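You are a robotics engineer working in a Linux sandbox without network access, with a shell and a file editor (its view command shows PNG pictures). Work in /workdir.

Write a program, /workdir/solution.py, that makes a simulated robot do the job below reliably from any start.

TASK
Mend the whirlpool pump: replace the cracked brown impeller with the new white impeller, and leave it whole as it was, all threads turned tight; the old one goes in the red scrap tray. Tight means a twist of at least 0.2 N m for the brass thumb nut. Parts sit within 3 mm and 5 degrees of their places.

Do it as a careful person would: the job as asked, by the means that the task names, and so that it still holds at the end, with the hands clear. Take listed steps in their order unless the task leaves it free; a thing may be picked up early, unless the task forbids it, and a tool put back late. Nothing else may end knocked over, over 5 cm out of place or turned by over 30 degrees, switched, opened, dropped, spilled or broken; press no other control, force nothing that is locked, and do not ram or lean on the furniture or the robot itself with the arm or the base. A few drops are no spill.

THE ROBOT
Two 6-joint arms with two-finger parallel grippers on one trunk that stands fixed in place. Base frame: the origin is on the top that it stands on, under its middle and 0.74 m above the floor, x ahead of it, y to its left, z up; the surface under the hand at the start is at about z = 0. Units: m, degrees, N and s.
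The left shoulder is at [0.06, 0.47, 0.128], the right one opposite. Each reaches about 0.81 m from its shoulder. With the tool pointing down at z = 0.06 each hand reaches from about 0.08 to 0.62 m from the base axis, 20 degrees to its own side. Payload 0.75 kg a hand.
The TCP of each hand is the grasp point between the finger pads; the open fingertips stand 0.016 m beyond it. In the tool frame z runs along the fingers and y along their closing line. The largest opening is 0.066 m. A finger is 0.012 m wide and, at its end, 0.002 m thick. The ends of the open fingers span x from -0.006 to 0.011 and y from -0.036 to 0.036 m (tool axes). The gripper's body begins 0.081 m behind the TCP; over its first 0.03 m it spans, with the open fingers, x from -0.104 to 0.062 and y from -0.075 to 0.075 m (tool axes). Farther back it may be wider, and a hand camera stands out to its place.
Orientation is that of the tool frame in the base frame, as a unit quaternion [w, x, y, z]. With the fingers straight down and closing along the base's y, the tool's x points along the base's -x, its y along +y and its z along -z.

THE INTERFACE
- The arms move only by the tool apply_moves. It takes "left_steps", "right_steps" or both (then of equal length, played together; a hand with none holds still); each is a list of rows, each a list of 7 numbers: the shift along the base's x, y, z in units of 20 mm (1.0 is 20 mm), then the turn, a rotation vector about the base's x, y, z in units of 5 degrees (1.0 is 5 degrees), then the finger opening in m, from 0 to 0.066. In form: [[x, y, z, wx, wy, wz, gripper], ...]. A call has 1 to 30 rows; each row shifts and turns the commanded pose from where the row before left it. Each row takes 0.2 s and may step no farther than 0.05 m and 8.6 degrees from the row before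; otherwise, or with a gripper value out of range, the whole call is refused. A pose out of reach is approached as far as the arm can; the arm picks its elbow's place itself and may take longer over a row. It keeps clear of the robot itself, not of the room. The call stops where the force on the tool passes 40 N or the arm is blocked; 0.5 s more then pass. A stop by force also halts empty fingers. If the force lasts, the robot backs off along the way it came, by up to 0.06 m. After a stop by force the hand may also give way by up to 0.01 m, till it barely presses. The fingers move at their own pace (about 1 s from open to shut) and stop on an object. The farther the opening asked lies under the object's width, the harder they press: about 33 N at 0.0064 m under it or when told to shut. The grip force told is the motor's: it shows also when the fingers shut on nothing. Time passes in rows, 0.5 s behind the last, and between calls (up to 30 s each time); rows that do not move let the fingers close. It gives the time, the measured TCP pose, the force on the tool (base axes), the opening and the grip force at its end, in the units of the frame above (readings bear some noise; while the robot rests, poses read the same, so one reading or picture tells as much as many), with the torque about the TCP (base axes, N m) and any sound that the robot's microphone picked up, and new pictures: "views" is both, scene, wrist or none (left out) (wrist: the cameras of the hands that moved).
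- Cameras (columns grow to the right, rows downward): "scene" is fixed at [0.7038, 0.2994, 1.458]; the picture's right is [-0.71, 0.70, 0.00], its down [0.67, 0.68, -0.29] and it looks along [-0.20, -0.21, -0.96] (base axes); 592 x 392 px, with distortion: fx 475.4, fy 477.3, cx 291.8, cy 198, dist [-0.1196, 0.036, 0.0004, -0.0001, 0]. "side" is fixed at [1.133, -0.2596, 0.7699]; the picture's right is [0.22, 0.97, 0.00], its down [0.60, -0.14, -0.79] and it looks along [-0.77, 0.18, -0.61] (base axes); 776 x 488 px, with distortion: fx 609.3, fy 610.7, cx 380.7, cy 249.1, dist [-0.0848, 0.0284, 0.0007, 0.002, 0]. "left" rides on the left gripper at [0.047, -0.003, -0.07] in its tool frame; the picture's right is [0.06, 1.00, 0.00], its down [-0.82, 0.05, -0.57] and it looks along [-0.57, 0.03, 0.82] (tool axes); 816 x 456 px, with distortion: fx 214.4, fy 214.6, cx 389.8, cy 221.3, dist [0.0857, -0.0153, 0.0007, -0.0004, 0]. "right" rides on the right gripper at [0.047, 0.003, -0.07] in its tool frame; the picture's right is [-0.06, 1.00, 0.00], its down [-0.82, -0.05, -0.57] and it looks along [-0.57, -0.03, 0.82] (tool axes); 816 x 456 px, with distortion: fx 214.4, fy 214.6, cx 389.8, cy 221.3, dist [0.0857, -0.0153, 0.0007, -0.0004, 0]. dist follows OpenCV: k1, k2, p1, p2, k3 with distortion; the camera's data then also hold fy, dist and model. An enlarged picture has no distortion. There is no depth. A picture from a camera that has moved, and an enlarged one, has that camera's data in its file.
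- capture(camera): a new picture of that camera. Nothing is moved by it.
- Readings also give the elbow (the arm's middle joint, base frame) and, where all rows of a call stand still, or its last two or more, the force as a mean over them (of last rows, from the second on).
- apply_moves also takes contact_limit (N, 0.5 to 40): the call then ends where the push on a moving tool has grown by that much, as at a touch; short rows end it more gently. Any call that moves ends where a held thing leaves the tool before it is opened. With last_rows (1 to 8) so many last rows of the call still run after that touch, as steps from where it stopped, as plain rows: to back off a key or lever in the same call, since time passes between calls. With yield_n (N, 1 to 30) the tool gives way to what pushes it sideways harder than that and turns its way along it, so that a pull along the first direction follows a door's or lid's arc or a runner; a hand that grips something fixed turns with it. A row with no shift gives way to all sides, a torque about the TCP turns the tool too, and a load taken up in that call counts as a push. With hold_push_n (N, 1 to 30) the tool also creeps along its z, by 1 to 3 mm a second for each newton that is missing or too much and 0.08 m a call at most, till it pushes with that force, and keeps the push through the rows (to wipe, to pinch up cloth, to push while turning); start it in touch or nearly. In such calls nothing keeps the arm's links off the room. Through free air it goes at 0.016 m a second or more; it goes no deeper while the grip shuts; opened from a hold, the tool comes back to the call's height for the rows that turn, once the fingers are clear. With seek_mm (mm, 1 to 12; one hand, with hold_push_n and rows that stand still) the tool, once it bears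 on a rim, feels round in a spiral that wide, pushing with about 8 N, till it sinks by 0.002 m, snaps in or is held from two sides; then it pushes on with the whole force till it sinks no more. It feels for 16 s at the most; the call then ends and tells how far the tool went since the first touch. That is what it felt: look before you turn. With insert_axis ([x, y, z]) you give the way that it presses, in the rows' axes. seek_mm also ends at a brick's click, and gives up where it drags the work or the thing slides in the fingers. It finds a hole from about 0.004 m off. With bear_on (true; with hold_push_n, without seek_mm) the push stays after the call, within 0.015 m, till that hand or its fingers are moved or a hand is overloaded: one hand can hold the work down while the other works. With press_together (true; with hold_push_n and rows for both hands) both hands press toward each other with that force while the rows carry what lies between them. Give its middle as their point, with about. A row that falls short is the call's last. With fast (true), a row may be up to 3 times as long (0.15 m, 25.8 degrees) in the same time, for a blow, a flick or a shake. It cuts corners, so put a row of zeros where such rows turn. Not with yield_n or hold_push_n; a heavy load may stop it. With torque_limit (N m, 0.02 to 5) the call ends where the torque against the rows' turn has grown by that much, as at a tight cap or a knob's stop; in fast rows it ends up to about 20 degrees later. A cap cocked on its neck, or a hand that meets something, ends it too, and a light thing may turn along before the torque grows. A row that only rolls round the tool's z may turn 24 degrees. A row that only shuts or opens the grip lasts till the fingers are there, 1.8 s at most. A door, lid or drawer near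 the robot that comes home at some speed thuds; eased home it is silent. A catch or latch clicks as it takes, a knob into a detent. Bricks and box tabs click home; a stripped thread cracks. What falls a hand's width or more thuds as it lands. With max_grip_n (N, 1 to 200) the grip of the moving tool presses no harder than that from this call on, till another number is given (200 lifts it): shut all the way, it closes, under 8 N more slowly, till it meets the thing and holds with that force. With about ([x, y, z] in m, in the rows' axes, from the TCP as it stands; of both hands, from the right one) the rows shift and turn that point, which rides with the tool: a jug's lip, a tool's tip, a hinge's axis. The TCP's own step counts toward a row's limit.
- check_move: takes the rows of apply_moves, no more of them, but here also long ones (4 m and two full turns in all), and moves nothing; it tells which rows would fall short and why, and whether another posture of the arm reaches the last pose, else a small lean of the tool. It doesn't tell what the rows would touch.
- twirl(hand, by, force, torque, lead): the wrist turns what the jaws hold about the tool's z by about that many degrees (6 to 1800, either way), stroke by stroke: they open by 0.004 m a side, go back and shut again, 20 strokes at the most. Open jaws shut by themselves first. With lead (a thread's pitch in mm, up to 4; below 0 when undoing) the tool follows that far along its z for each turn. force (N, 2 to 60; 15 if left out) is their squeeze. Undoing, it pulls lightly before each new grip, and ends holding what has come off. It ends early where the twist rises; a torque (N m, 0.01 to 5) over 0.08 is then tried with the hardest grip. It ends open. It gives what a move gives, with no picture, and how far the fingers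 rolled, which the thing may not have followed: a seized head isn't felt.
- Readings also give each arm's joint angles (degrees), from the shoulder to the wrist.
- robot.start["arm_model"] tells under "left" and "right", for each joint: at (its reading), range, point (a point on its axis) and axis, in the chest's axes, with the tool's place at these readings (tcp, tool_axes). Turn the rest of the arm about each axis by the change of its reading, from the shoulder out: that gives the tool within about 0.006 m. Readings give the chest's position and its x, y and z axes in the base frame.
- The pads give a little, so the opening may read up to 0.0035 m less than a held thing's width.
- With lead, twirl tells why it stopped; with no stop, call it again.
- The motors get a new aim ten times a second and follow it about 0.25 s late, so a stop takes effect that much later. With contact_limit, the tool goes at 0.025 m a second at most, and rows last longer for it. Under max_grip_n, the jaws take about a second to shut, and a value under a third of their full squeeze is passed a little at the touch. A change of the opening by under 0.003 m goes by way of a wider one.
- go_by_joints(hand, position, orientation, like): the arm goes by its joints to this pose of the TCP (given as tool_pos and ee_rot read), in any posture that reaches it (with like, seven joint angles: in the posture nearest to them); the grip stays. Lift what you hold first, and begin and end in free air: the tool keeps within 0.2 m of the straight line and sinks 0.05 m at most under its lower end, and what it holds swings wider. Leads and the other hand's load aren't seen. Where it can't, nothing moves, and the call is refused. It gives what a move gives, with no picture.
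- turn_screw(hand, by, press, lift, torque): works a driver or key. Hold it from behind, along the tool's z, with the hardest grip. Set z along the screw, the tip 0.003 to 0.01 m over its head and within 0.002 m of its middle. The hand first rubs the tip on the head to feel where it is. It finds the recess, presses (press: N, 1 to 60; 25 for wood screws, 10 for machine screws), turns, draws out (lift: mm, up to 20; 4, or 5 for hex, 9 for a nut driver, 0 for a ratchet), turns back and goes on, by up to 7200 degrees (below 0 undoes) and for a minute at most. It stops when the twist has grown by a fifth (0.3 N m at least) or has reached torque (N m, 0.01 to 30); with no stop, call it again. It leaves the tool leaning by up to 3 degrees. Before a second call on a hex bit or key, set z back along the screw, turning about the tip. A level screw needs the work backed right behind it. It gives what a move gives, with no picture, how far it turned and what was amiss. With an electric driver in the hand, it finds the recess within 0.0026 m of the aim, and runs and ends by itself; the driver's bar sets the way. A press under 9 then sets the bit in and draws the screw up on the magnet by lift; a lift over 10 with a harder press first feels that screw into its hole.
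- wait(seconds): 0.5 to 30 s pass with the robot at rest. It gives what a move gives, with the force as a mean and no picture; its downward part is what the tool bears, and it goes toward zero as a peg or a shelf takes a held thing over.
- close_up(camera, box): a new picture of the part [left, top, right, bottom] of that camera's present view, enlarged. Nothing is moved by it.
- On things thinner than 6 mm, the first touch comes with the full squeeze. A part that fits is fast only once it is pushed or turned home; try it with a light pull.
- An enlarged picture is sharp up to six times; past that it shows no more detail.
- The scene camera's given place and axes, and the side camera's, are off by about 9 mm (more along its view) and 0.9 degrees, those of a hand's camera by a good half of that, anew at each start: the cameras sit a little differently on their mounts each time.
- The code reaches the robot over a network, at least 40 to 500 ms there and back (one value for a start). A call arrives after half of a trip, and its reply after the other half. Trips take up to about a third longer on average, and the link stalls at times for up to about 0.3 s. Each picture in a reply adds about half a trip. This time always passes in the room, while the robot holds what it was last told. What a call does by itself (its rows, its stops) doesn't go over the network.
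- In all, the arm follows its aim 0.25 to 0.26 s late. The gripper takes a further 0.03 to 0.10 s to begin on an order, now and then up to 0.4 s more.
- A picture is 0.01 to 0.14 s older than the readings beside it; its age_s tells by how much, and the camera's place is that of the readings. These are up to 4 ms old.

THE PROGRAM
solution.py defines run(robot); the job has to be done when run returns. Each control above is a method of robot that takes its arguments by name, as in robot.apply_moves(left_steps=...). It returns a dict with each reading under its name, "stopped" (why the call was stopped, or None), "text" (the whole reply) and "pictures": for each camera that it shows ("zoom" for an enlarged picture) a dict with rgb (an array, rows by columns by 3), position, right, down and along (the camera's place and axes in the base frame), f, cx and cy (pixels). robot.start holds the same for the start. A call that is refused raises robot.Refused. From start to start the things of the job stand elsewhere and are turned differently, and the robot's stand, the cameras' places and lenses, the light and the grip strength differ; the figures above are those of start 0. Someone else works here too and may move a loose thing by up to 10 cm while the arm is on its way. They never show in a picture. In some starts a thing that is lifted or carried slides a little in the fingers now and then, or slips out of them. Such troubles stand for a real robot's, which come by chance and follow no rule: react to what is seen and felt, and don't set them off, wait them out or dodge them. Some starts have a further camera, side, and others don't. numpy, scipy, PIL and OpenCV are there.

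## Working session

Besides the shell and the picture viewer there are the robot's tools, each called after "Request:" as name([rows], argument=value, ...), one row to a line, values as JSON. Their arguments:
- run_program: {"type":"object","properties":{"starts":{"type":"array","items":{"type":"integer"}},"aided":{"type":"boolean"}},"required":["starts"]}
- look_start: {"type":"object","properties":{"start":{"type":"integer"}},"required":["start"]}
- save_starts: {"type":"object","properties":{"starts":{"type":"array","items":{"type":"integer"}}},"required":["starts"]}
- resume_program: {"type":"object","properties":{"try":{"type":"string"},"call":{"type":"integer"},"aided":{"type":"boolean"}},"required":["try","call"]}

Start 0 reads:
time_s: 0.0
left_tool_pos: [0.2587, 0.1294, 0.3017]
left_ee_rot: [-0.004, 0.002, 1.0, 0.007]
left_force: [-0.5, 0.8, -0.1]
left_wrist_torque: [0.01, -0.02, -0.03]
left_width: 0.066
left_grasp_force: 0.1
left_joint angles: [59.8, 10.0, 0.0, 62.8, 0.0, 108.1, 59.5]
left_elbow: [0.1136, 0.3756, 0.4144]
right_tool_pos: [0.2711, -0.1006, 0.3016]
right_ee_rot: [-0.004, -0.002, 1.0, -0.006]
right_force: [0.2, 0.0, -0.4]
right_wrist_torque: [-0.05, 0.03, -0.01]
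right_width: 0.0661
right_grasp_force: 0.2
right_joint angles: [60.2, 17.7, 0.0, 51.7, 0.2, 111.5, 60.0]
right_elbow: [0.1321, -0.3446, 0.3974]
chest position: [-0.0, -0.0, 0.1279]
chest axes: [[1.0, -0.0002, 0.0], [0.0002, 1.0, 0.0], [0.0, 0.0, 1.0]]
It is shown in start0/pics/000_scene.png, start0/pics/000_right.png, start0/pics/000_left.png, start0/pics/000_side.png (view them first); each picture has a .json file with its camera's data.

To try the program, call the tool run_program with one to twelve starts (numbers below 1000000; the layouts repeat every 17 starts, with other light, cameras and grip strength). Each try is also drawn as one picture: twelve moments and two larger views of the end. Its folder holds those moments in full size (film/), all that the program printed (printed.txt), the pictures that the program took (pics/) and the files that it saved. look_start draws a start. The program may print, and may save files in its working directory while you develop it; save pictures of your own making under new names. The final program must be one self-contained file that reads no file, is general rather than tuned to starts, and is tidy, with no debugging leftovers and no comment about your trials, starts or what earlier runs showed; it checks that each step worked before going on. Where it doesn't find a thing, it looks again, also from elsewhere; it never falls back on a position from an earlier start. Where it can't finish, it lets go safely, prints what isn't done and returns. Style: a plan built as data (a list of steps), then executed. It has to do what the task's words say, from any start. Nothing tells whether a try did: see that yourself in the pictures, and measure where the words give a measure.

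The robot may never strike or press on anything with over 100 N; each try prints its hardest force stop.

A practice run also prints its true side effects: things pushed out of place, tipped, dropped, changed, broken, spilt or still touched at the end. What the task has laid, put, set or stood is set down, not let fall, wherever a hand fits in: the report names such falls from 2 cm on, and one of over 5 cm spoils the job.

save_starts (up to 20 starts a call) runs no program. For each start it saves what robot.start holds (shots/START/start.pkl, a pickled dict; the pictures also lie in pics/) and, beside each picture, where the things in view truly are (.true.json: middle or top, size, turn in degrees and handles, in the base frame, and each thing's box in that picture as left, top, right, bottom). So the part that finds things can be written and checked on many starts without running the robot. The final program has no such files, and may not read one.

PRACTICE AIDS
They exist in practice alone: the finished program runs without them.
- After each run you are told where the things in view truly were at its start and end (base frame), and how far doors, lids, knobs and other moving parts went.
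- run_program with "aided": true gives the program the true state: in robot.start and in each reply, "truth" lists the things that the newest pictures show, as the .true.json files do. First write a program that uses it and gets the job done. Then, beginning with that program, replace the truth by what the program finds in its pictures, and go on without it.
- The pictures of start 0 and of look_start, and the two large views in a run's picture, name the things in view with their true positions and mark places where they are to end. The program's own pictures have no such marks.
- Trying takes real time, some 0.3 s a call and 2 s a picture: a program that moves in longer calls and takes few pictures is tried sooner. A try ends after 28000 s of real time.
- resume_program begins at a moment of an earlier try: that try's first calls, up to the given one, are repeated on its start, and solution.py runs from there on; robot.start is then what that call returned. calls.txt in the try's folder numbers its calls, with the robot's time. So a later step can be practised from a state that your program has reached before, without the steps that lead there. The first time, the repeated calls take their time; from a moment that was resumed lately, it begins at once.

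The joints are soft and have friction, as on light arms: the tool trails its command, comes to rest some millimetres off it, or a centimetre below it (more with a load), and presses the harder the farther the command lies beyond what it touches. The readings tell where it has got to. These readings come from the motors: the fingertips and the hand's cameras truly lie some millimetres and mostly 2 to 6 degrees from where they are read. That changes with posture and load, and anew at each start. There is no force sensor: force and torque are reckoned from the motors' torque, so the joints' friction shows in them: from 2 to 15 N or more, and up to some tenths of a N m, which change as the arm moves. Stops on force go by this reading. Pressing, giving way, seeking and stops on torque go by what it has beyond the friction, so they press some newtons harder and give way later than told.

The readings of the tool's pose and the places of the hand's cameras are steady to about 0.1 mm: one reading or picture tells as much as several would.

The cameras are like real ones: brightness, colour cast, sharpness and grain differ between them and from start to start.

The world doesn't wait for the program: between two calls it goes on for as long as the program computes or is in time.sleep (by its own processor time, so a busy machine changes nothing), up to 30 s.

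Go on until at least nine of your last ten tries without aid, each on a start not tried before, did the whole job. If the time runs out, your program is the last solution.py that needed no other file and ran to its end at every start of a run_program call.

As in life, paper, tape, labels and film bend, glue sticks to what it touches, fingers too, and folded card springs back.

```bash
cd /workdir; ls -laR . | head -50; cat start0/pics/*.json; nproc; free -g; python3 -V
```

```text
.:
total 16
drwxr-xr-x  4 agent agent 4096 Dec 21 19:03 .
drwxr-xr-x 22 root  root  4096 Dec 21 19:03 ..
drwxr-xr-x  2 agent agent 4096 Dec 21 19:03 pics
drwxr-xr-x  3 agent agent 4096 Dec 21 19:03 start0

./pics:
total 8
drwxr-xr-x 2 agent agent 4096 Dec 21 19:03 .
drwxr-xr-x 4 agent agent 4096 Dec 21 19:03 ..

./start0:
total 12
drwxr-xr-x 3 agent agent 4096 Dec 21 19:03 .
drwxr-xr-x 4 agent agent 4096 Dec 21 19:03 ..
drwxr-xr-x 2 agent agent 4096 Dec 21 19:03 pics

./start0/pics:
total 1884
drwxr-xr-x 2 agent agent   4096 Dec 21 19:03 .
drwxr-xr-x 3 agent agent   4096 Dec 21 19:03 ..
-rw-r--r-- 1 agent agent    276 Jan  1  1970 000_left.json
-rw-r--r-- 1 agent agent 509916 Jan  1  1970 000_left.png
-rw-r--r-- 1 agent agent    278 Jan  1  1970 000_right.json
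-rw-r--r-- 1 agent agent 498309 Jan  1  1970 000_right.png
-rw-r--r-- 1 agent agent    275 Jan  1  1970 000_scene.json
-rw-r--r-- 1 agent agent 314788 Jan  1  1970 000_scene.png
-rw-r--r-- 1 agent agent    274 Jan  1  1970 000_side.json
-rw-r--r-- 1 agent agent 575690 Jan  1  1970 000_side.png
{"position": [0.2119, 0.125, 0.3727], "right": [-0.0569, 0.9982, 0.0169], "down": [0.8215, 0.0372, 0.5689], "along": [0.5673, 0.0463, -0.8222], "f": 214.4, "cx": 389.8, "cy": 221.3, "fy": 214.6, "dist": [0.0857, -0.0153, 0.0007, -0.0004, 0], "model": "radial", "age_s": 0.044}{"position": [0.2252, -0.0971, 0.3712], "right": [0.0551, 0.9984, -0.0112], "down": [0.8229, -0.039, 0.567], "along": [0.5656, -0.0405, -0.8237], "f": 214.4, "cx": 389.8, "cy": 221.3, "fy": 214.6, "dist": [0.0857, -0.0153, 0.0007, -0.0004, 0], "model": "radial", "age_s": 0.042}{"position": [0.7038, 0.2994, 1.458], "right": [-0.7106, 0.7036, 0.0], "down": [0.6735, 0.6802, -0.2892], "along": [-0.2035, -0.2055, -0.9573], "f": 475.4, "cx": 291.8, "cy": 198.0, "fy": 477.3, "dist": [-0.1196, 0.036, 0.0004, -0.0001, 0], "model": "radial", "age_s": 0.027}{"position": [1.133, -0.2596, 0.7699], "right": [0.2225, 0.9749, 0.0], "down": [0.5988, -0.1366, -0.7892], "along": [-0.7694, 0.1756, -0.6141], "f": 609.3, "cx": 380.7, "cy": 249.1, "fy": 610.7, "dist": [-0.0848, 0.0284, 0.0007, 0.002, 0], "model": "radial", "age_s": 0.045}2
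               total        used        free      shared  buff/cache   available
Mem:               3           0           3           0           0           3
Swap:              0           0           0
Python 3.13.15
```

View /workdir/start0/pics/000_scene.png

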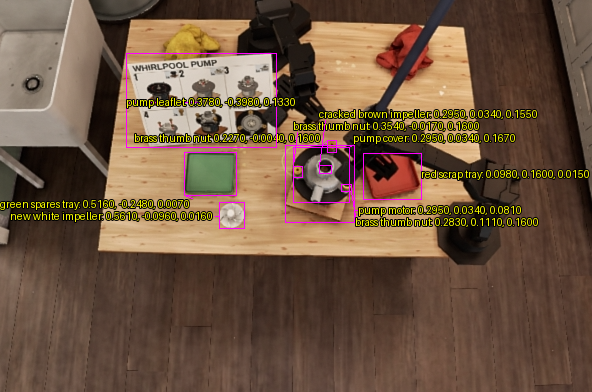

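View /workdir/start0/pics/000_side.png

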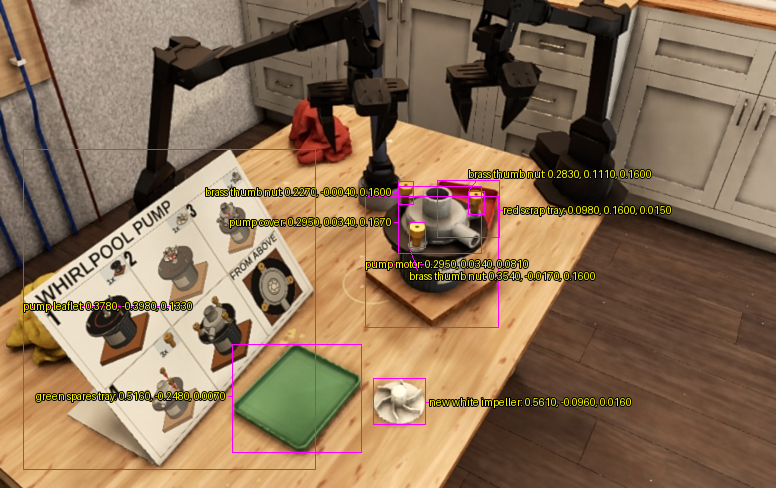

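View /workdir/start0/pics/000_left.png

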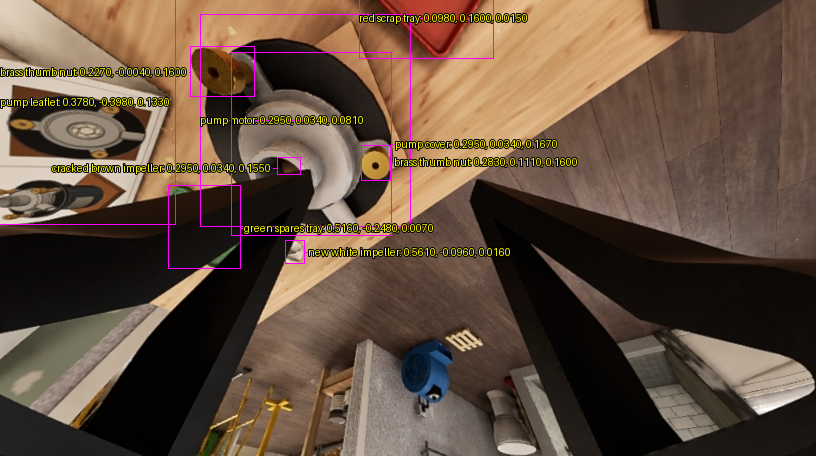

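View /workdir/start0/pics/000_right.png

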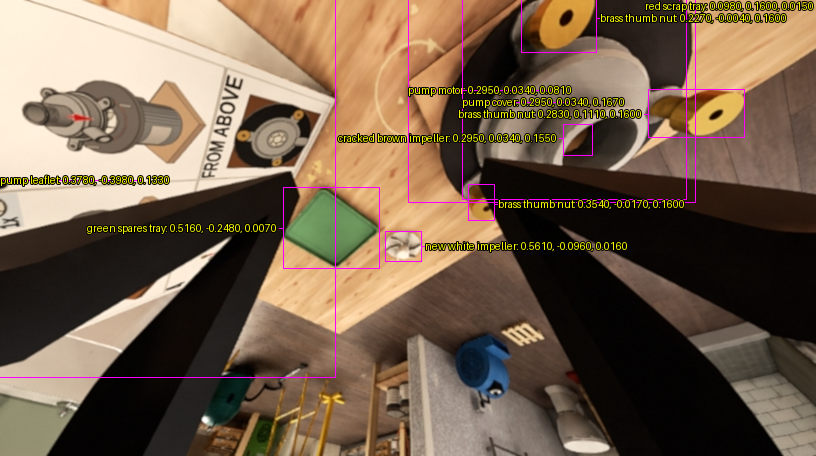

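Request:
save_starts(starts=[0,1,2,3,4,5,6,7,8,9,10,11,12,13,14,15,16])

```text
shots/0: start.pkl, pics/000_scene.true.json, pics/000_right.true.json, pics/000_left.true.json, pics/000_side.true.json
shots/1: start.pkl, pics/000_scene.true.json, pics/000_right.true.json, pics/000_left.true.json, pics/000_side.true.json
shots/2: start.pkl, pics/000_scene.true.json, pics/000_right.true.json, pics/000_left.true.json, pics/000_side.true.json
shots/3: start.pkl, pics/000_scene.true.json, pics/000_right.true.json, pics/000_left.true.json, pics/000_side.true.json
shots/4: start.pkl, pics/000_scene.true.json, pics/000_right.true.json, pics/000_left.true.json, pics/000_side.true.json
shots/5: start.pkl, pics/000_scene.true.json, pics/000_right.true.json, pics/000_left.true.json, pics/000_side.true.json
shots/6: start.pkl, pics/000_scene.true.json, pics/000_right.true.json, pics/000_left.true.json, pics/000_side.true.json
shots/7: start.pkl, pics/000_scene.true.json, pics/000_right.true.json, pics/000_left.true.json, pics/000_side.true.json
shots/8: start.pkl, pics/000_scene.true.json, pics/000_right.true.json, pics/000_left.true.json, pics/000_side.true.json
shots/9: start.pkl, pics/000_scene.true.json, pics/000_right.true.json, pics/000_left.true.json, pics/000_side.true.json
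shots/10: start.pkl, pics/000_scene.true.json, pics/000_right.true.json, pics/000_left.true.json, pics/000_side.true.json
shots/11: start.pkl, pics/000_scene.true.json, pics/000_right.true.json, pics/000_left.true.json, pics/000_side.true.json
shots/12: start.pkl, pics/000_scene.true.json, pics/000_right.true.json, pics/000_left.true.json, pics/000_side.true.json
shots/13: start.pkl, pics/000_scene.true.json, pics/000_right.true.json, pics/000_left.true.json, pics/000_side.true.json
shots/14: start.pkl, pics/000_scene.true.json, pics/000_right.true.json, pics/000_left.true.json, pics/000_side.true.json
shots/15: start.pkl, pics/000_scene.true.json, pics/000_right.true.json, pics/000_left.true.json, pics/000_side.true.json
shots/16: start.pkl, pics/000_scene.true.json, pics/000_right.true.json, pics/000_left.true.json, pics/000_side.true.json
```

```bash
cd /workdir; ls shots/0/pics; for f in shots/0/pics/*.true.json; do echo $f; cat $f; echo; done; python3 -c "
import pickle
s=pickle.load(open('shots/0/start.pkl','rb'))
for k,v in s.items():
    if k=='pictures':
        for c,p in v.items(): print(c,{a:(b if a!='rgb' else b.shape) for a,b in p.items()})
    else: print(k,':',v)
"; pip list 2>/dev/null
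```

```text
000_left.json
000_left.png
000_left.true.json
000_right.json
000_right.png
000_right.true.json
000_scene.json
000_scene.png
000_scene.true.json
000_side.json
000_side.png
000_side.true.json
shots/0/pics/000_left.true.json
{"time_s": 0.0, "things": [{"name": "pump motor", "centre": [0.295, 0.034, 0.081], "size": [0.188, 0.188, 0.161], "yaw": 119.0, "tilt": 0, "foot_top_z": [0.0, 0.161], "box": [200, 14, 410, 226]}, {"name": "pump cover", "centre": [0.295, 0.034, 0.167], "size": [0.171, 0.183, 0.064], "yaw": 119.0, "tilt": 0, "foot_top_z": [0.135, 0.199], "box": [231, 52, 391, 235]}, {"name": "new white impeller", "centre": [0.561, -0.096, 0.016], "size": [0.08, 0.078, 0.032], "yaw": -178.0, "tilt": 0, "foot_top_z": [0.0, 0.032], "box": [285, 240, 304, 263]}, {"name": "brass thumb nut", "centre": [0.227, -0.004, 0.16], "size": [0.027, 0.026, 0.038], "yaw": 119.0, "tilt": 0, "foot_top_z": [0.141, 0.179], "box": [190, 46, 254, 96]}, {"name": "brass thumb nut", "centre": [0.354, -0.017, 0.16], "size": [0.027, 0.026, 0.038], "yaw": 119.0, "tilt": 0, "foot_top_z": [0.141, 0.179]}, {"name": "brass thumb nut", "centre": [0.283, 0.111, 0.16], "size": [0.027, 0.026, 0.038], "yaw": 119.0, "tilt": 0, "foot_top_z": [0.141, 0.179], "box": [361, 145, 390, 180]}, {"name": "cracked brown impeller", "centre": [0.295, 0.034, 0.155], "size": [0.08, 0.078, 0.032], "yaw": 119.0, "tilt": 0, "foot_top_z": [0.139, 0.171], "box": [277, 157, 300, 174]}, {"name": "red scrap tray", "centre": [0.098, 0.16, 0.015], "size": [0.16, 0.14, 0.03], "yaw": 150.0, "tilt": 0, "foot_top_z": [0.0, 0.03], "box": [359, -19, 493, 58]}, {"name": "pump leaflet", "centre": [0.378, -0.398, 0.133], "size": [0.42, 0.193, 0.265], "yaw": 140.0, "tilt": 0, "foot_top_z": [0.0, 0.265], "box": [-57, -25, 175, 224]},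 {"name": "green spares tray", "centre": [0.516, -0.248, 0.007], "size": [0.16, 0.14, 0.013], "yaw": 135.0, "tilt": 0, "foot_top_z": [0.0, 0.013], "box": [168, 185, 240, 268]}]}
shots/0/pics/000_right.true.json
{"time_s": 0.0, "things": [{"name": "pump motor", "centre": [0.295, 0.034, 0.081], "size": [0.188, 0.188, 0.161], "yaw": 119.0, "tilt": 0, "foot_top_z": [0.0, 0.161], "box": [408, -27, 695, 202]}, {"name": "pump cover", "centre": [0.295, 0.034, 0.167], "size": [0.171, 0.183, 0.064], "yaw": 119.0, "tilt": 0, "foot_top_z": [0.135, 0.199], "box": [462, -6, 686, 199]}, {"name": "new white impeller", "centre": [0.561, -0.096, 0.016], "size": [0.08, 0.078, 0.032], "yaw": -178.0, "tilt": 0, "foot_top_z": [0.0, 0.032], "box": [385, 231, 421, 261]}, {"name": "brass thumb nut", "centre": [0.227, -0.004, 0.16], "size": [0.027, 0.026, 0.038], "yaw": 119.0, "tilt": 0, "foot_top_z": [0.141, 0.179], "box": [521, -18, 596, 52]}, {"name": "brass thumb nut", "centre": [0.354, -0.017, 0.16], "size": [0.027, 0.026, 0.038], "yaw": 119.0, "tilt": 0, "foot_top_z": [0.141, 0.179], "box": [468, 184, 494, 220]}, {"name": "brass thumb nut", "centre": [0.283, 0.111, 0.16], "size": [0.027, 0.026, 0.038], "yaw": 119.0, "tilt": 0, "foot_top_z": [0.141, 0.179], "box": [648, 89, 744, 137]}, {"name": "cracked brown impeller", "centre": [0.295, 0.034, 0.155], "size": [0.08, 0.078, 0.032], "yaw": 119.0, "tilt": 0, "foot_top_z": [0.139, 0.171], "box": [563, 124, 592, 155]}, {"name": "red scrap tray", "centre": [0.098, 0.16, 0.015], "size": [0.16, 0.14, 0.03], "yaw": 150.0, "tilt": 0, "foot_top_z": [0.0, 0.03], "box": [655, -27, 704, -14]}, {"name": "pump leaflet", "centre": [0.378, -0.398, 0.133], "size": [0.42, 0.193, 0.265], "yaw": 140.0, "tilt": 0, "foot_top_z": [0.0, 0.265], "box": [-52, -18, 335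, 377]}, {"name": "green spares tray", "centre": [0.516, -0.248, 0.007], "size": [0.16, 0.14, 0.013], "yaw": 135.0, "tilt": 0, "foot_top_z": [0.0, 0.013], "box": [283, 187, 379, 268]}]}
shots/0/pics/000_scene.true.json
{"time_s": 0.0, "things": [{"name": "pump motor", "centre": [0.295, 0.034, 0.081], "size": [0.188, 0.188, 0.161], "yaw": 119.0, "tilt": 0, "foot_top_z": [0.0, 0.161], "box": [285, 145, 354, 222]}, {"name": "pump cover", "centre": [0.295, 0.034, 0.167], "size": [0.171, 0.183, 0.064], "yaw": 119.0, "tilt": 0, "foot_top_z": [0.135, 0.199], "box": [293, 147, 349, 202]}, {"name": "new white impeller", "centre": [0.561, -0.096, 0.016], "size": [0.08, 0.078, 0.032], "yaw": -178.0, "tilt": 0, "foot_top_z": [0.0, 0.032], "box": [219, 202, 244, 228]}, {"name": "brass thumb nut", "centre": [0.227, -0.004, 0.16], "size": [0.027, 0.026, 0.038], "yaw": 119.0, "tilt": 0, "foot_top_z": [0.141, 0.179], "box": [327, 140, 336, 152]}, {"name": "brass thumb nut", "centre": [0.354, -0.017, 0.16], "size": [0.027, 0.026, 0.038], "yaw": 119.0, "tilt": 0, "foot_top_z": [0.141, 0.179], "box": [293, 166, 302, 177]}, {"name": "brass thumb nut", "centre": [0.283, 0.111, 0.16], "size": [0.027, 0.026, 0.038], "yaw": 119.0, "tilt": 0, "foot_top_z": [0.141, 0.179], "box": [341, 184, 351, 191]}, {"name": "cracked brown impeller", "centre": [0.295, 0.034, 0.155], "size": [0.08, 0.078, 0.032], "yaw": 119.0, "tilt": 0, "foot_top_z": [0.139, 0.171], "box": [319, 165, 331, 173]}, {"name": "red scrap tray", "centre": [0.098, 0.16, 0.015], "size": [0.16, 0.14, 0.03], "yaw": 150.0, "tilt": 0, "foot_top_z": [0.0, 0.03], "box": [363, 153, 421, 199]}, {"name": "pump leaflet", "centre": [0.378, -0.398, 0.133], "size": [0.42, 0.193, 0.265], "yaw": 140.0, "tilt": 0, "foot_top_z": [0.0, 0.265], "box": [126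, 53, 276, 147]}, {"name": "green spares tray", "centre": [0.516, -0.248, 0.007], "size": [0.16, 0.14, 0.013], "yaw": 135.0, "tilt": 0, "foot_top_z": [0.0, 0.013], "box": [184, 152, 236, 195]}]}
shots/0/pics/000_side.true.json
{"time_s": 0.0, "things": [{"name": "pump motor", "centre": [0.295, 0.034, 0.081], "size": [0.188, 0.188, 0.161], "yaw": 119.0, "tilt": 0, "foot_top_z": [0.0, 0.161], "box": [365, 196, 498, 327]}, {"name": "pump cover", "centre": [0.295, 0.034, 0.167], "size": [0.171, 0.183, 0.064], "yaw": 119.0, "tilt": 0, "foot_top_z": [0.135, 0.199], "box": [398, 186, 481, 253]}, {"name": "new white impeller", "centre": [0.561, -0.096, 0.016], "size": [0.08, 0.078, 0.032], "yaw": -178.0, "tilt": 0, "foot_top_z": [0.0, 0.032], "box": [373, 378, 425, 424]}, {"name": "brass thumb nut", "centre": [0.227, -0.004, 0.16], "size": [0.027, 0.026, 0.038], "yaw": 119.0, "tilt": 0, "foot_top_z": [0.141, 0.179], "box": [398, 181, 413, 204]}, {"name": "brass thumb nut", "centre": [0.354, -0.017, 0.16], "size": [0.027, 0.026, 0.038], "yaw": 119.0, "tilt": 0, "foot_top_z": [0.141, 0.179], "box": [409, 222, 425, 247]}, {"name": "brass thumb nut", "centre": [0.283, 0.111, 0.16], "size": [0.027, 0.026, 0.038], "yaw": 119.0, "tilt": 0, "foot_top_z": [0.141, 0.179], "box": [468, 191, 484, 214]}, {"name": "cracked brown impeller", "centre": [0.295, 0.034, 0.155], "size": [0.08, 0.078, 0.032], "yaw": 119.0, "tilt": 0, "foot_top_z": [0.139, 0.171]}, {"name": "red scrap tray", "centre": [0.098, 0.16, 0.015], "size": [0.16, 0.14, 0.03], "yaw": 150.0, "tilt": 0, "foot_top_z": [0.0, 0.03], "box": [437, 180, 499, 237]}, {"name": "pump leaflet", "centre": [0.378, -0.398, 0.133], "size": [0.42, 0.193, 0.265], "yaw": 140.0, "tilt": 0, "foot_top_z": [0.0, 0.265], "box": [23, 149, 315, 469]}, {"name":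 "green spares tray", "centre": [0.516, -0.248, 0.007], "size": [0.16, 0.14, 0.013], "yaw": 135.0, "tilt": 0, "foot_top_z": [0.0, 0.013], "box": [232, 344, 361, 452]}]}
stopped : None
text : time_s: 0.0
left_tool_pos: [0.2587, 0.1294, 0.3017]
left_ee_rot: [-0.004, 0.002, 1.0, 0.007]
left_force: [-0.5, 0.8, -0.1]
left_wrist_torque: [0.01, -0.02, -0.03]
left_width: 0.066
left_grasp_force: 0.1
left_joint angles: [59.8, 10.0, 0.0, 62.8, 0.0, 108.1, 59.5]
left_elbow: [0.1136, 0.3756, 0.4144]
right_tool_pos: [0.2711, -0.1006, 0.3016]
right_ee_rot: [-0.004, -0.002, 1.0, -0.006]
right_force: [0.2, 0.0, -0.4]
right_wrist_torque: [-0.05, 0.03, -0.01]
right_width: 0.0661
right_grasp_force: 0.2
right_joint angles: [60.2, 17.7, 0.0, 51.7, 0.2, 111.5, 60.0]
right_elbow: [0.1321, -0.3446, 0.3974]
chest position: [-0.0, -0.0, 0.1279]
chest axes: [[1.0, -0.0002, 0.0], [0.0002, 1.0, 0.0], [0.0, 0.0, 1.0]]
time_s : 0.0
left_tool_pos : [0.2587, 0.1294, 0.3017]
left_ee_rot : [-0.004, 0.002, 1.0, 0.007]
left_force : [-0.5, 0.8, -0.1]
left_wrist_torque : [0.01, -0.02, -0.03]
left_width : 0.066
left_grasp_force : 0.1
left_joint angles : [59.8, 10.0, 0.0, 62.8, 0.0, 108.1, 59.5]
left_elbow : [0.1136, 0.3756, 0.4144]
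right_tool_pos : [0.2711, -0.1006, 0.3016]
right_ee_rot : [-0.004, -0.002, 1.0, -0.006]
right_force : [0.2, 0.0, -0.4]
right_wrist_torque : [-0.05, 0.03, -0.01]
right_width : 0.0661
right_grasp_force : 0.2
right_joint angles : [60.2, 17.7, 0.0, 51.7, 0.2, 111.5, 60.0]
right_elbow : [0.1321, -0.3446, 0.3974]
chest position : [-0.0, -0.0, 0.1279]
chest axes : [[1.0, -0.0002, 0.0], [0.0002, 1.0, 0.0], [0.0, 0.0, 1.0]]
scene {'position': array([0.7038, 0.2994, 1.458 ]), 'right': array([-0.7106,  0.7036,  0.    ]), 'down': array([ 0.6735,  0.6802, -0.2892]), 'along': array([-0.2035, -0.2055, -0.9573]), 'f': 475.4, 'cx': 291.8, 'cy': 198.0, 'fy': 477.3, 'dist': array([-1.196e-01,  3.600e-02,  4.000e-04, -1.000e-04,  0.000e+00]), 'model': 'radial', 'age_s': 0.027, 'rgb': (392, 592, 3)}
right {'position': array([ 0.2252, -0.0971,  0.3712]), 'right': array([ 0.0551,  0.9984, -0.0112]), 'down': array([ 0.8229, -0.039 ,  0.567 ]), 'along': array([ 0.5656, -0.0405, -0.8237]), 'f': 214.4, 'cx': 389.8, 'cy': 221.3, 'fy': 214.6, 'dist': array([ 0.0857, -0.0153,  0.0007, -0.0004,  0.    ]), 'model': 'radial', 'age_s': 0.042, 'rgb': (456, 816, 3)}
left {'position': array([0.2119, 0.125 , 0.3727]), 'right': array([-0.0569,  0.9982,  0.0169]), 'down': array([0.8215, 0.0372, 0.5689]), 'along': array([ 0.5673,  0.0463, -0.8222]), 'f': 214.4, 'cx': 389.8, 'cy': 221.3, 'fy': 214.6, 'dist': array([ 0.0857, -0.0153,  0.0007, -0.0004,  0.    ]), 'model': 'radial', 'age_s': 0.044, 'rgb': (456, 816, 3)}
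side {'position': array([ 1.133 , -0.2596,  0.7699]), 'right': array([0.2225, 0.9749, 0.    ]), 'down': array([ 0.5988, -0.1366, -0.7892]), 'along': array([-0.7694,  0.1756, -0.6141]), 'f': 609.3, 'cx': 380.7, 'cy': 249.1, 'fy': 610.7, 'dist': array([-0.0848,  0.0284,  0.0007,  0.002 ,  0.    ]), 'model': 'radial', 'age_s': 0.045, 'rgb': (488, 776, 3)}
arm_model : {'left': {'at': [59.77, 10.04, 0.0, 62.85, 0.0, 108.07, 59.51], 'range': [[-175.0, 175.0], [-104.0, 70.0], [0.0, 0.0], [2.0, 178.0], [-175.0, 175.0], [-105.0, 126.0], [-175.0, 175.0]], 'point': [[0.06, 0.47, -0.048], [0.06, 0.47, 0.0], [0.06, 0.47, 0.0], [0.1159, 0.3741, 0.2851], [0.2121, 0.209, 0.3439], [0.2602, 0.1264, 0.3733], [0.2594, 0.1279, 0.2686]], 'axis': [[0.0, 0.0, -1.0], [0.864, 0.5035, 0.0], [0.0, 0.0, 0.0], [0.864, 0.5035, 0.0], [-0.4812, 0.8258, -0.2942], [0.864, 0.5035, 0.0001], [0.0084, -0.0145, 0.9999]], 'slides': [False, False, False, False, False, False, False], 'tcp': [0.2586, 0.1293, 0.1736], 'tool_axes': [[-1.0, 0.0037, 0.0076], [0.0038, 0.9999, 0.0145], [-0.0076, 0.0145, -0.9999]]}, 'right': {'at': [60.19, 17.65, 0.0, 51.74, 0.17, 111.51, 59.99], 'range': [[-175.0, 175.0], [-104.0, 70.0], [0.0, 0.0], [2.0, 178.0], [-175.0, 175.0], [-105.0, 126.0], [-175.0, 175.0]], 'point': [[0.06, -0.47, -0.048], [0.06, -0.47, 0.0], [0.06, -0.47, 0.0], [0.1334, -0.3418, 0.2678], [0.2265, -0.1794, 0.3382], [0.273, -0.0981, 0.3734], [0.2719, -0.0995, 0.2687]], 'axis': [[0.0, 0.0, 1.0], [-0.8677, 0.4971, 0.0], [0.0, 0.0, 0.0], [-0.8677, 0.4971, 0.0], [0.4653, 0.8122, 0.3519], [-0.8682, 0.4962, 0.0027], [-0.0103, -0.0125, -0.9999]], 'slides': [False, False, False, False, False, False, False], 'tcp': [0.271, -0.1006, 0.1737], 'tool_axes': [[-0.9999, -0.0037, 0.0095], [-0.0038, 0.9999, -0.0124], [-0.0095, -0.0125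, -0.9999]]}}
```

```bash
cd /workdir; cat > lay.py <<'E'
import json,glob,pickle,numpy as np,sys
for s in range(17):
    st=pickle.load(open(f'shots/{s}/start.pkl','rb'))
    t={}
    for f in glob.glob(f'shots/{s}/pics/*.true.json'):
        for th in json.load(open(f))['things']:
            t[(th['name'],tuple(th['centre']))]=th
    print('==',s,list(st['pictures']),st['left_tool_pos'],st['right_tool_pos'],st['pictures']['scene']['position'],st['pictures']['side']['position'] if 'side' in st['pictures'] else '')
    for k,th in sorted(t.items()): print('   ',th['name'],th['centre'],th['size'],th['yaw'],th['foot_top_z'])
E
python3 lay.py
python3 -c "
from PIL import Image
for cam,n in (('scene',3),('side',3)):
    ims=[Image.open(f'shots/{s}/pics/000_{cam}.png') for s in range(17) if __import__('os').path.exists(f'shots/{s}/pics/000_{cam}.png')]
    w,h=ims[0].size
    for k in range(0,len(ims),9):
        M=Image.new('RGB',(w*3,h*3))
        for i,im in enumerate(ims[k:k+9]): M.paste(im,(i%3*w,i//3*h))
        M.save(f'pics/m_{cam}{k}.png')
"; ls pics
```

```text
== 0 ['scene', 'right', 'left', 'side'] [0.2587, 0.1294, 0.3017] [0.2711, -0.1006, 0.3016] [0.7038 0.2994 1.458 ] [ 1.133  -0.2596  0.7699]
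    brass thumb nut [0.227, -0.004, 0.16] [0.027, 0.026, 0.038] 119.0 [0.141, 0.179]
    brass thumb nut [0.283, 0.111, 0.16] [0.027, 0.026, 0.038] 119.0 [0.141, 0.179]
    brass thumb nut [0.354, -0.017, 0.16] [0.027, 0.026, 0.038] 119.0 [0.141, 0.179]
    cracked brown impeller [0.295, 0.034, 0.155] [0.08, 0.078, 0.032] 119.0 [0.139, 0.171]
    green spares tray [0.516, -0.248, 0.007] [0.16, 0.14, 0.013] 135.0 [0.0, 0.013]
    new white impeller [0.561, -0.096, 0.016] [0.08, 0.078, 0.032] -178.0 [0.0, 0.032]
    pump cover [0.295, 0.034, 0.167] [0.171, 0.183, 0.064] 119.0 [0.135, 0.199]
    pump leaflet [0.378, -0.398, 0.133] [0.42, 0.193, 0.265] 140.0 [0.0, 0.265]
    pump motor [0.295, 0.034, 0.081] [0.188, 0.188, 0.161] 119.0 [0.0, 0.161]
    red scrap tray [0.098, 0.16, 0.015] [0.16, 0.14, 0.03] 150.0 [0.0, 0.03]
== 1 ['scene', 'right', 'left', 'side'] [0.2861, 0.2071, 0.3023] [0.2765, -0.0845, 0.3007] [0.6991 0.1657 1.1134] [ 1.1258 -0.2078  0.7688]
    brass thumb nut [0.246, 0.027, 0.16] [0.027, 0.026, 0.038] 121.0 [0.141, 0.179]
    brass thumb nut [0.298, 0.144, 0.16] [0.027, 0.026, 0.038] 121.0 [0.141, 0.179]
    brass thumb nut [0.374, 0.019, 0.16] [0.027, 0.026, 0.038] 121.0 [0.141, 0.179]
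    cracked brown impeller [0.313, 0.068, 0.155] [0.08, 0.078, 0.032] 121.0 [0.139, 0.171]
    green spares tray [0.469, -0.146, 0.007] [0.16, 0.14, 0.013] 129.0 [0.0, 0.013]
    new white impeller [0.489, -0.131, 0.02] [0.08, 0.078, 0.032] -72.0 [0.004, 0.036]
    pump cover [0.313, 0.068, 0.167] [0.171, 0.183, 0.064] 121.0 [0.135, 0.199]
    pump leaflet [0.368, -0.354, 0.133] [0.42, 0.193, 0.265] 128.0 [0.0, 0.265]
    pump motor [0.313, 0.068, 0.081] [0.188, 0.188, 0.161] 121.0 [0.0, 0.161]
    red scrap tray [0.067, 0.193, 0.015] [0.16, 0.14, 0.03] 126.0 [0.0, 0.03]
m_scene0.png
m_scene9.png
m_side0.png
m_side9.pngTraceback (most recent call last):
  File "/workdir/lay.py", line 7, in <module>
    t[(th['name'],tuple(th['centre']))]=th
                        ~~^^^^^^^^^^
KeyError: 'centre'
```

```bash
cd /workdir; cat > lay.py <<'E'
import json,glob,pickle,numpy as np,sys
for s in range(17):
    st=pickle.load(open(f'shots/{s}/start.pkl','rb'))
    t={}
    for f in glob.glob(f'shots/{s}/pics/*.true.json'):
        for th in json.load(open(f))['things']:
            th.pop('box',None)
            t[(th['name'],tuple(th.get('centre',th.get('top',[0]))))]=th
    print('==',s,list(st['pictures']),st['left_tool_pos'],st['right_tool_pos'],st['pictures']['scene']['position'],st['pictures']['side']['position'] if 'side' in st['pictures'] else '')
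    for k,th in sorted(t.items()):
        if 'centre' in th: print('   ',th['name'],th['centre'],th['size'],th['yaw'],th['foot_top_z'])
        else: print('   ',th)
E
python3 lay.py
```

```text
== 0 ['scene', 'right', 'left', 'side'] [0.2587, 0.1294, 0.3017] [0.2711, -0.1006, 0.3016] [0.7038 0.2994 1.458 ] [ 1.133  -0.2596  0.7699]
    brass thumb nut [0.227, -0.004, 0.16] [0.027, 0.026, 0.038] 119.0 [0.141, 0.179]
    brass thumb nut [0.283, 0.111, 0.16] [0.027, 0.026, 0.038] 119.0 [0.141, 0.179]
    brass thumb nut [0.354, -0.017, 0.16] [0.027, 0.026, 0.038] 119.0 [0.141, 0.179]
    cracked brown impeller [0.295, 0.034, 0.155] [0.08, 0.078, 0.032] 119.0 [0.139, 0.171]
    green spares tray [0.516, -0.248, 0.007] [0.16, 0.14, 0.013] 135.0 [0.0, 0.013]
    new white impeller [0.561, -0.096, 0.016] [0.08, 0.078, 0.032] -178.0 [0.0, 0.032]
    pump cover [0.295, 0.034, 0.167] [0.171, 0.183, 0.064] 119.0 [0.135, 0.199]
    pump leaflet [0.378, -0.398, 0.133] [0.42, 0.193, 0.265] 140.0 [0.0, 0.265]
    pump motor [0.295, 0.034, 0.081] [0.188, 0.188, 0.161] 119.0 [0.0, 0.161]
    red scrap tray [0.098, 0.16, 0.015] [0.16, 0.14, 0.03] 150.0 [0.0, 0.03]
== 1 ['scene', 'right', 'left', 'side'] [0.2861, 0.2071, 0.3023] [0.2765, -0.0845, 0.3007] [0.6991 0.1657 1.1134] [ 1.1258 -0.2078  0.7688]
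    brass thumb nut [0.246, 0.027, 0.16] [0.027, 0.026, 0.038] 121.0 [0.141, 0.179]
    brass thumb nut [0.298, 0.144, 0.16] [0.027, 0.026, 0.038] 121.0 [0.141, 0.179]
    brass thumb nut [0.374, 0.019, 0.16] [0.027, 0.026, 0.038] 121.0 [0.141, 0.179]
    cracked brown impeller [0.313, 0.068, 0.155] [0.08, 0.078, 0.032] 121.0 [0.139, 0.171]
    green spares tray [0.469, -0.146, 0.007] [0.16, 0.14, 0.013] 129.0 [0.0, 0.013]
    new white impeller [0.489, -0.131, 0.02] [0.08, 0.078, 0.032] -72.0 [0.004, 0.036]
    pump cover [0.313, 0.068, 0.167] [0.171, 0.183, 0.064] 121.0 [0.135, 0.199]
    pump leaflet [0.368, -0.354, 0.133] [0.42, 0.193, 0.265] 128.0 [0.0, 0.265]
    pump motor [0.313, 0.068, 0.081] [0.188, 0.188, 0.161] 121.0 [0.0, 0.161]
    red scrap tray [0.067, 0.193, 0.015] [0.16, 0.14, 0.03] 126.0 [0.0, 0.03]
== 2 ['scene', 'right', 'left', 'side'] [0.2566, 0.1335, 0.302] [0.3006, -0.4704, 0.3255] [0.5912 0.3097 1.1053] [ 1.1489 -0.1287  0.7739]
    brass thumb nut [0.23, 0.046, 0.16] [0.027, 0.026, 0.038] 147.0 [0.141, 0.179]
    brass thumb nut [0.234, -0.082, 0.16] [0.027, 0.026, 0.038] 147.0 [0.141, 0.179]
    brass thumb nut [0.353, -0.035, 0.16] [0.027, 0.026, 0.038] 147.0 [0.141, 0.179]
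    cracked brown impeller [0.277, -0.017, 0.155] [0.08, 0.078, 0.032] 147.0 [0.139, 0.171]
    new white impeller [0.404, 0.173, 0.016] [0.08, 0.078, 0.032] 73.0 [0.0, 0.032]
    pump cover [0.277, -0.016, 0.167] [0.171, 0.183, 0.064] 147.0 [0.135, 0.199]
    pump leaflet [0.428, -0.406, 0.133] [0.42, 0.193, 0.265] 140.0 [0.0, 0.265]
    pump motor [0.277, -0.017, 0.081] [0.188, 0.188, 0.161] 147.0 [0.0, 0.161]
    red scrap tray [0.063, 0.2, 0.015] [0.16, 0.14, 0.03] 169.0 [0.0, 0.03]
    {'name': 'scrap', 'top': [0.063, 0.2, 0.004], 'size': [0.154, 0.134], 'yaw': 169.0}Traceback (most recent call last):
  File "/workdir/lay.py", line 11, in <module>
    if 'centre' in th: print('   ',th['name'],th['centre'],th['size'],th['yaw'],th['foot_top_z'])
                                                           ~~^^^^^^^^
KeyError: 'size'
```

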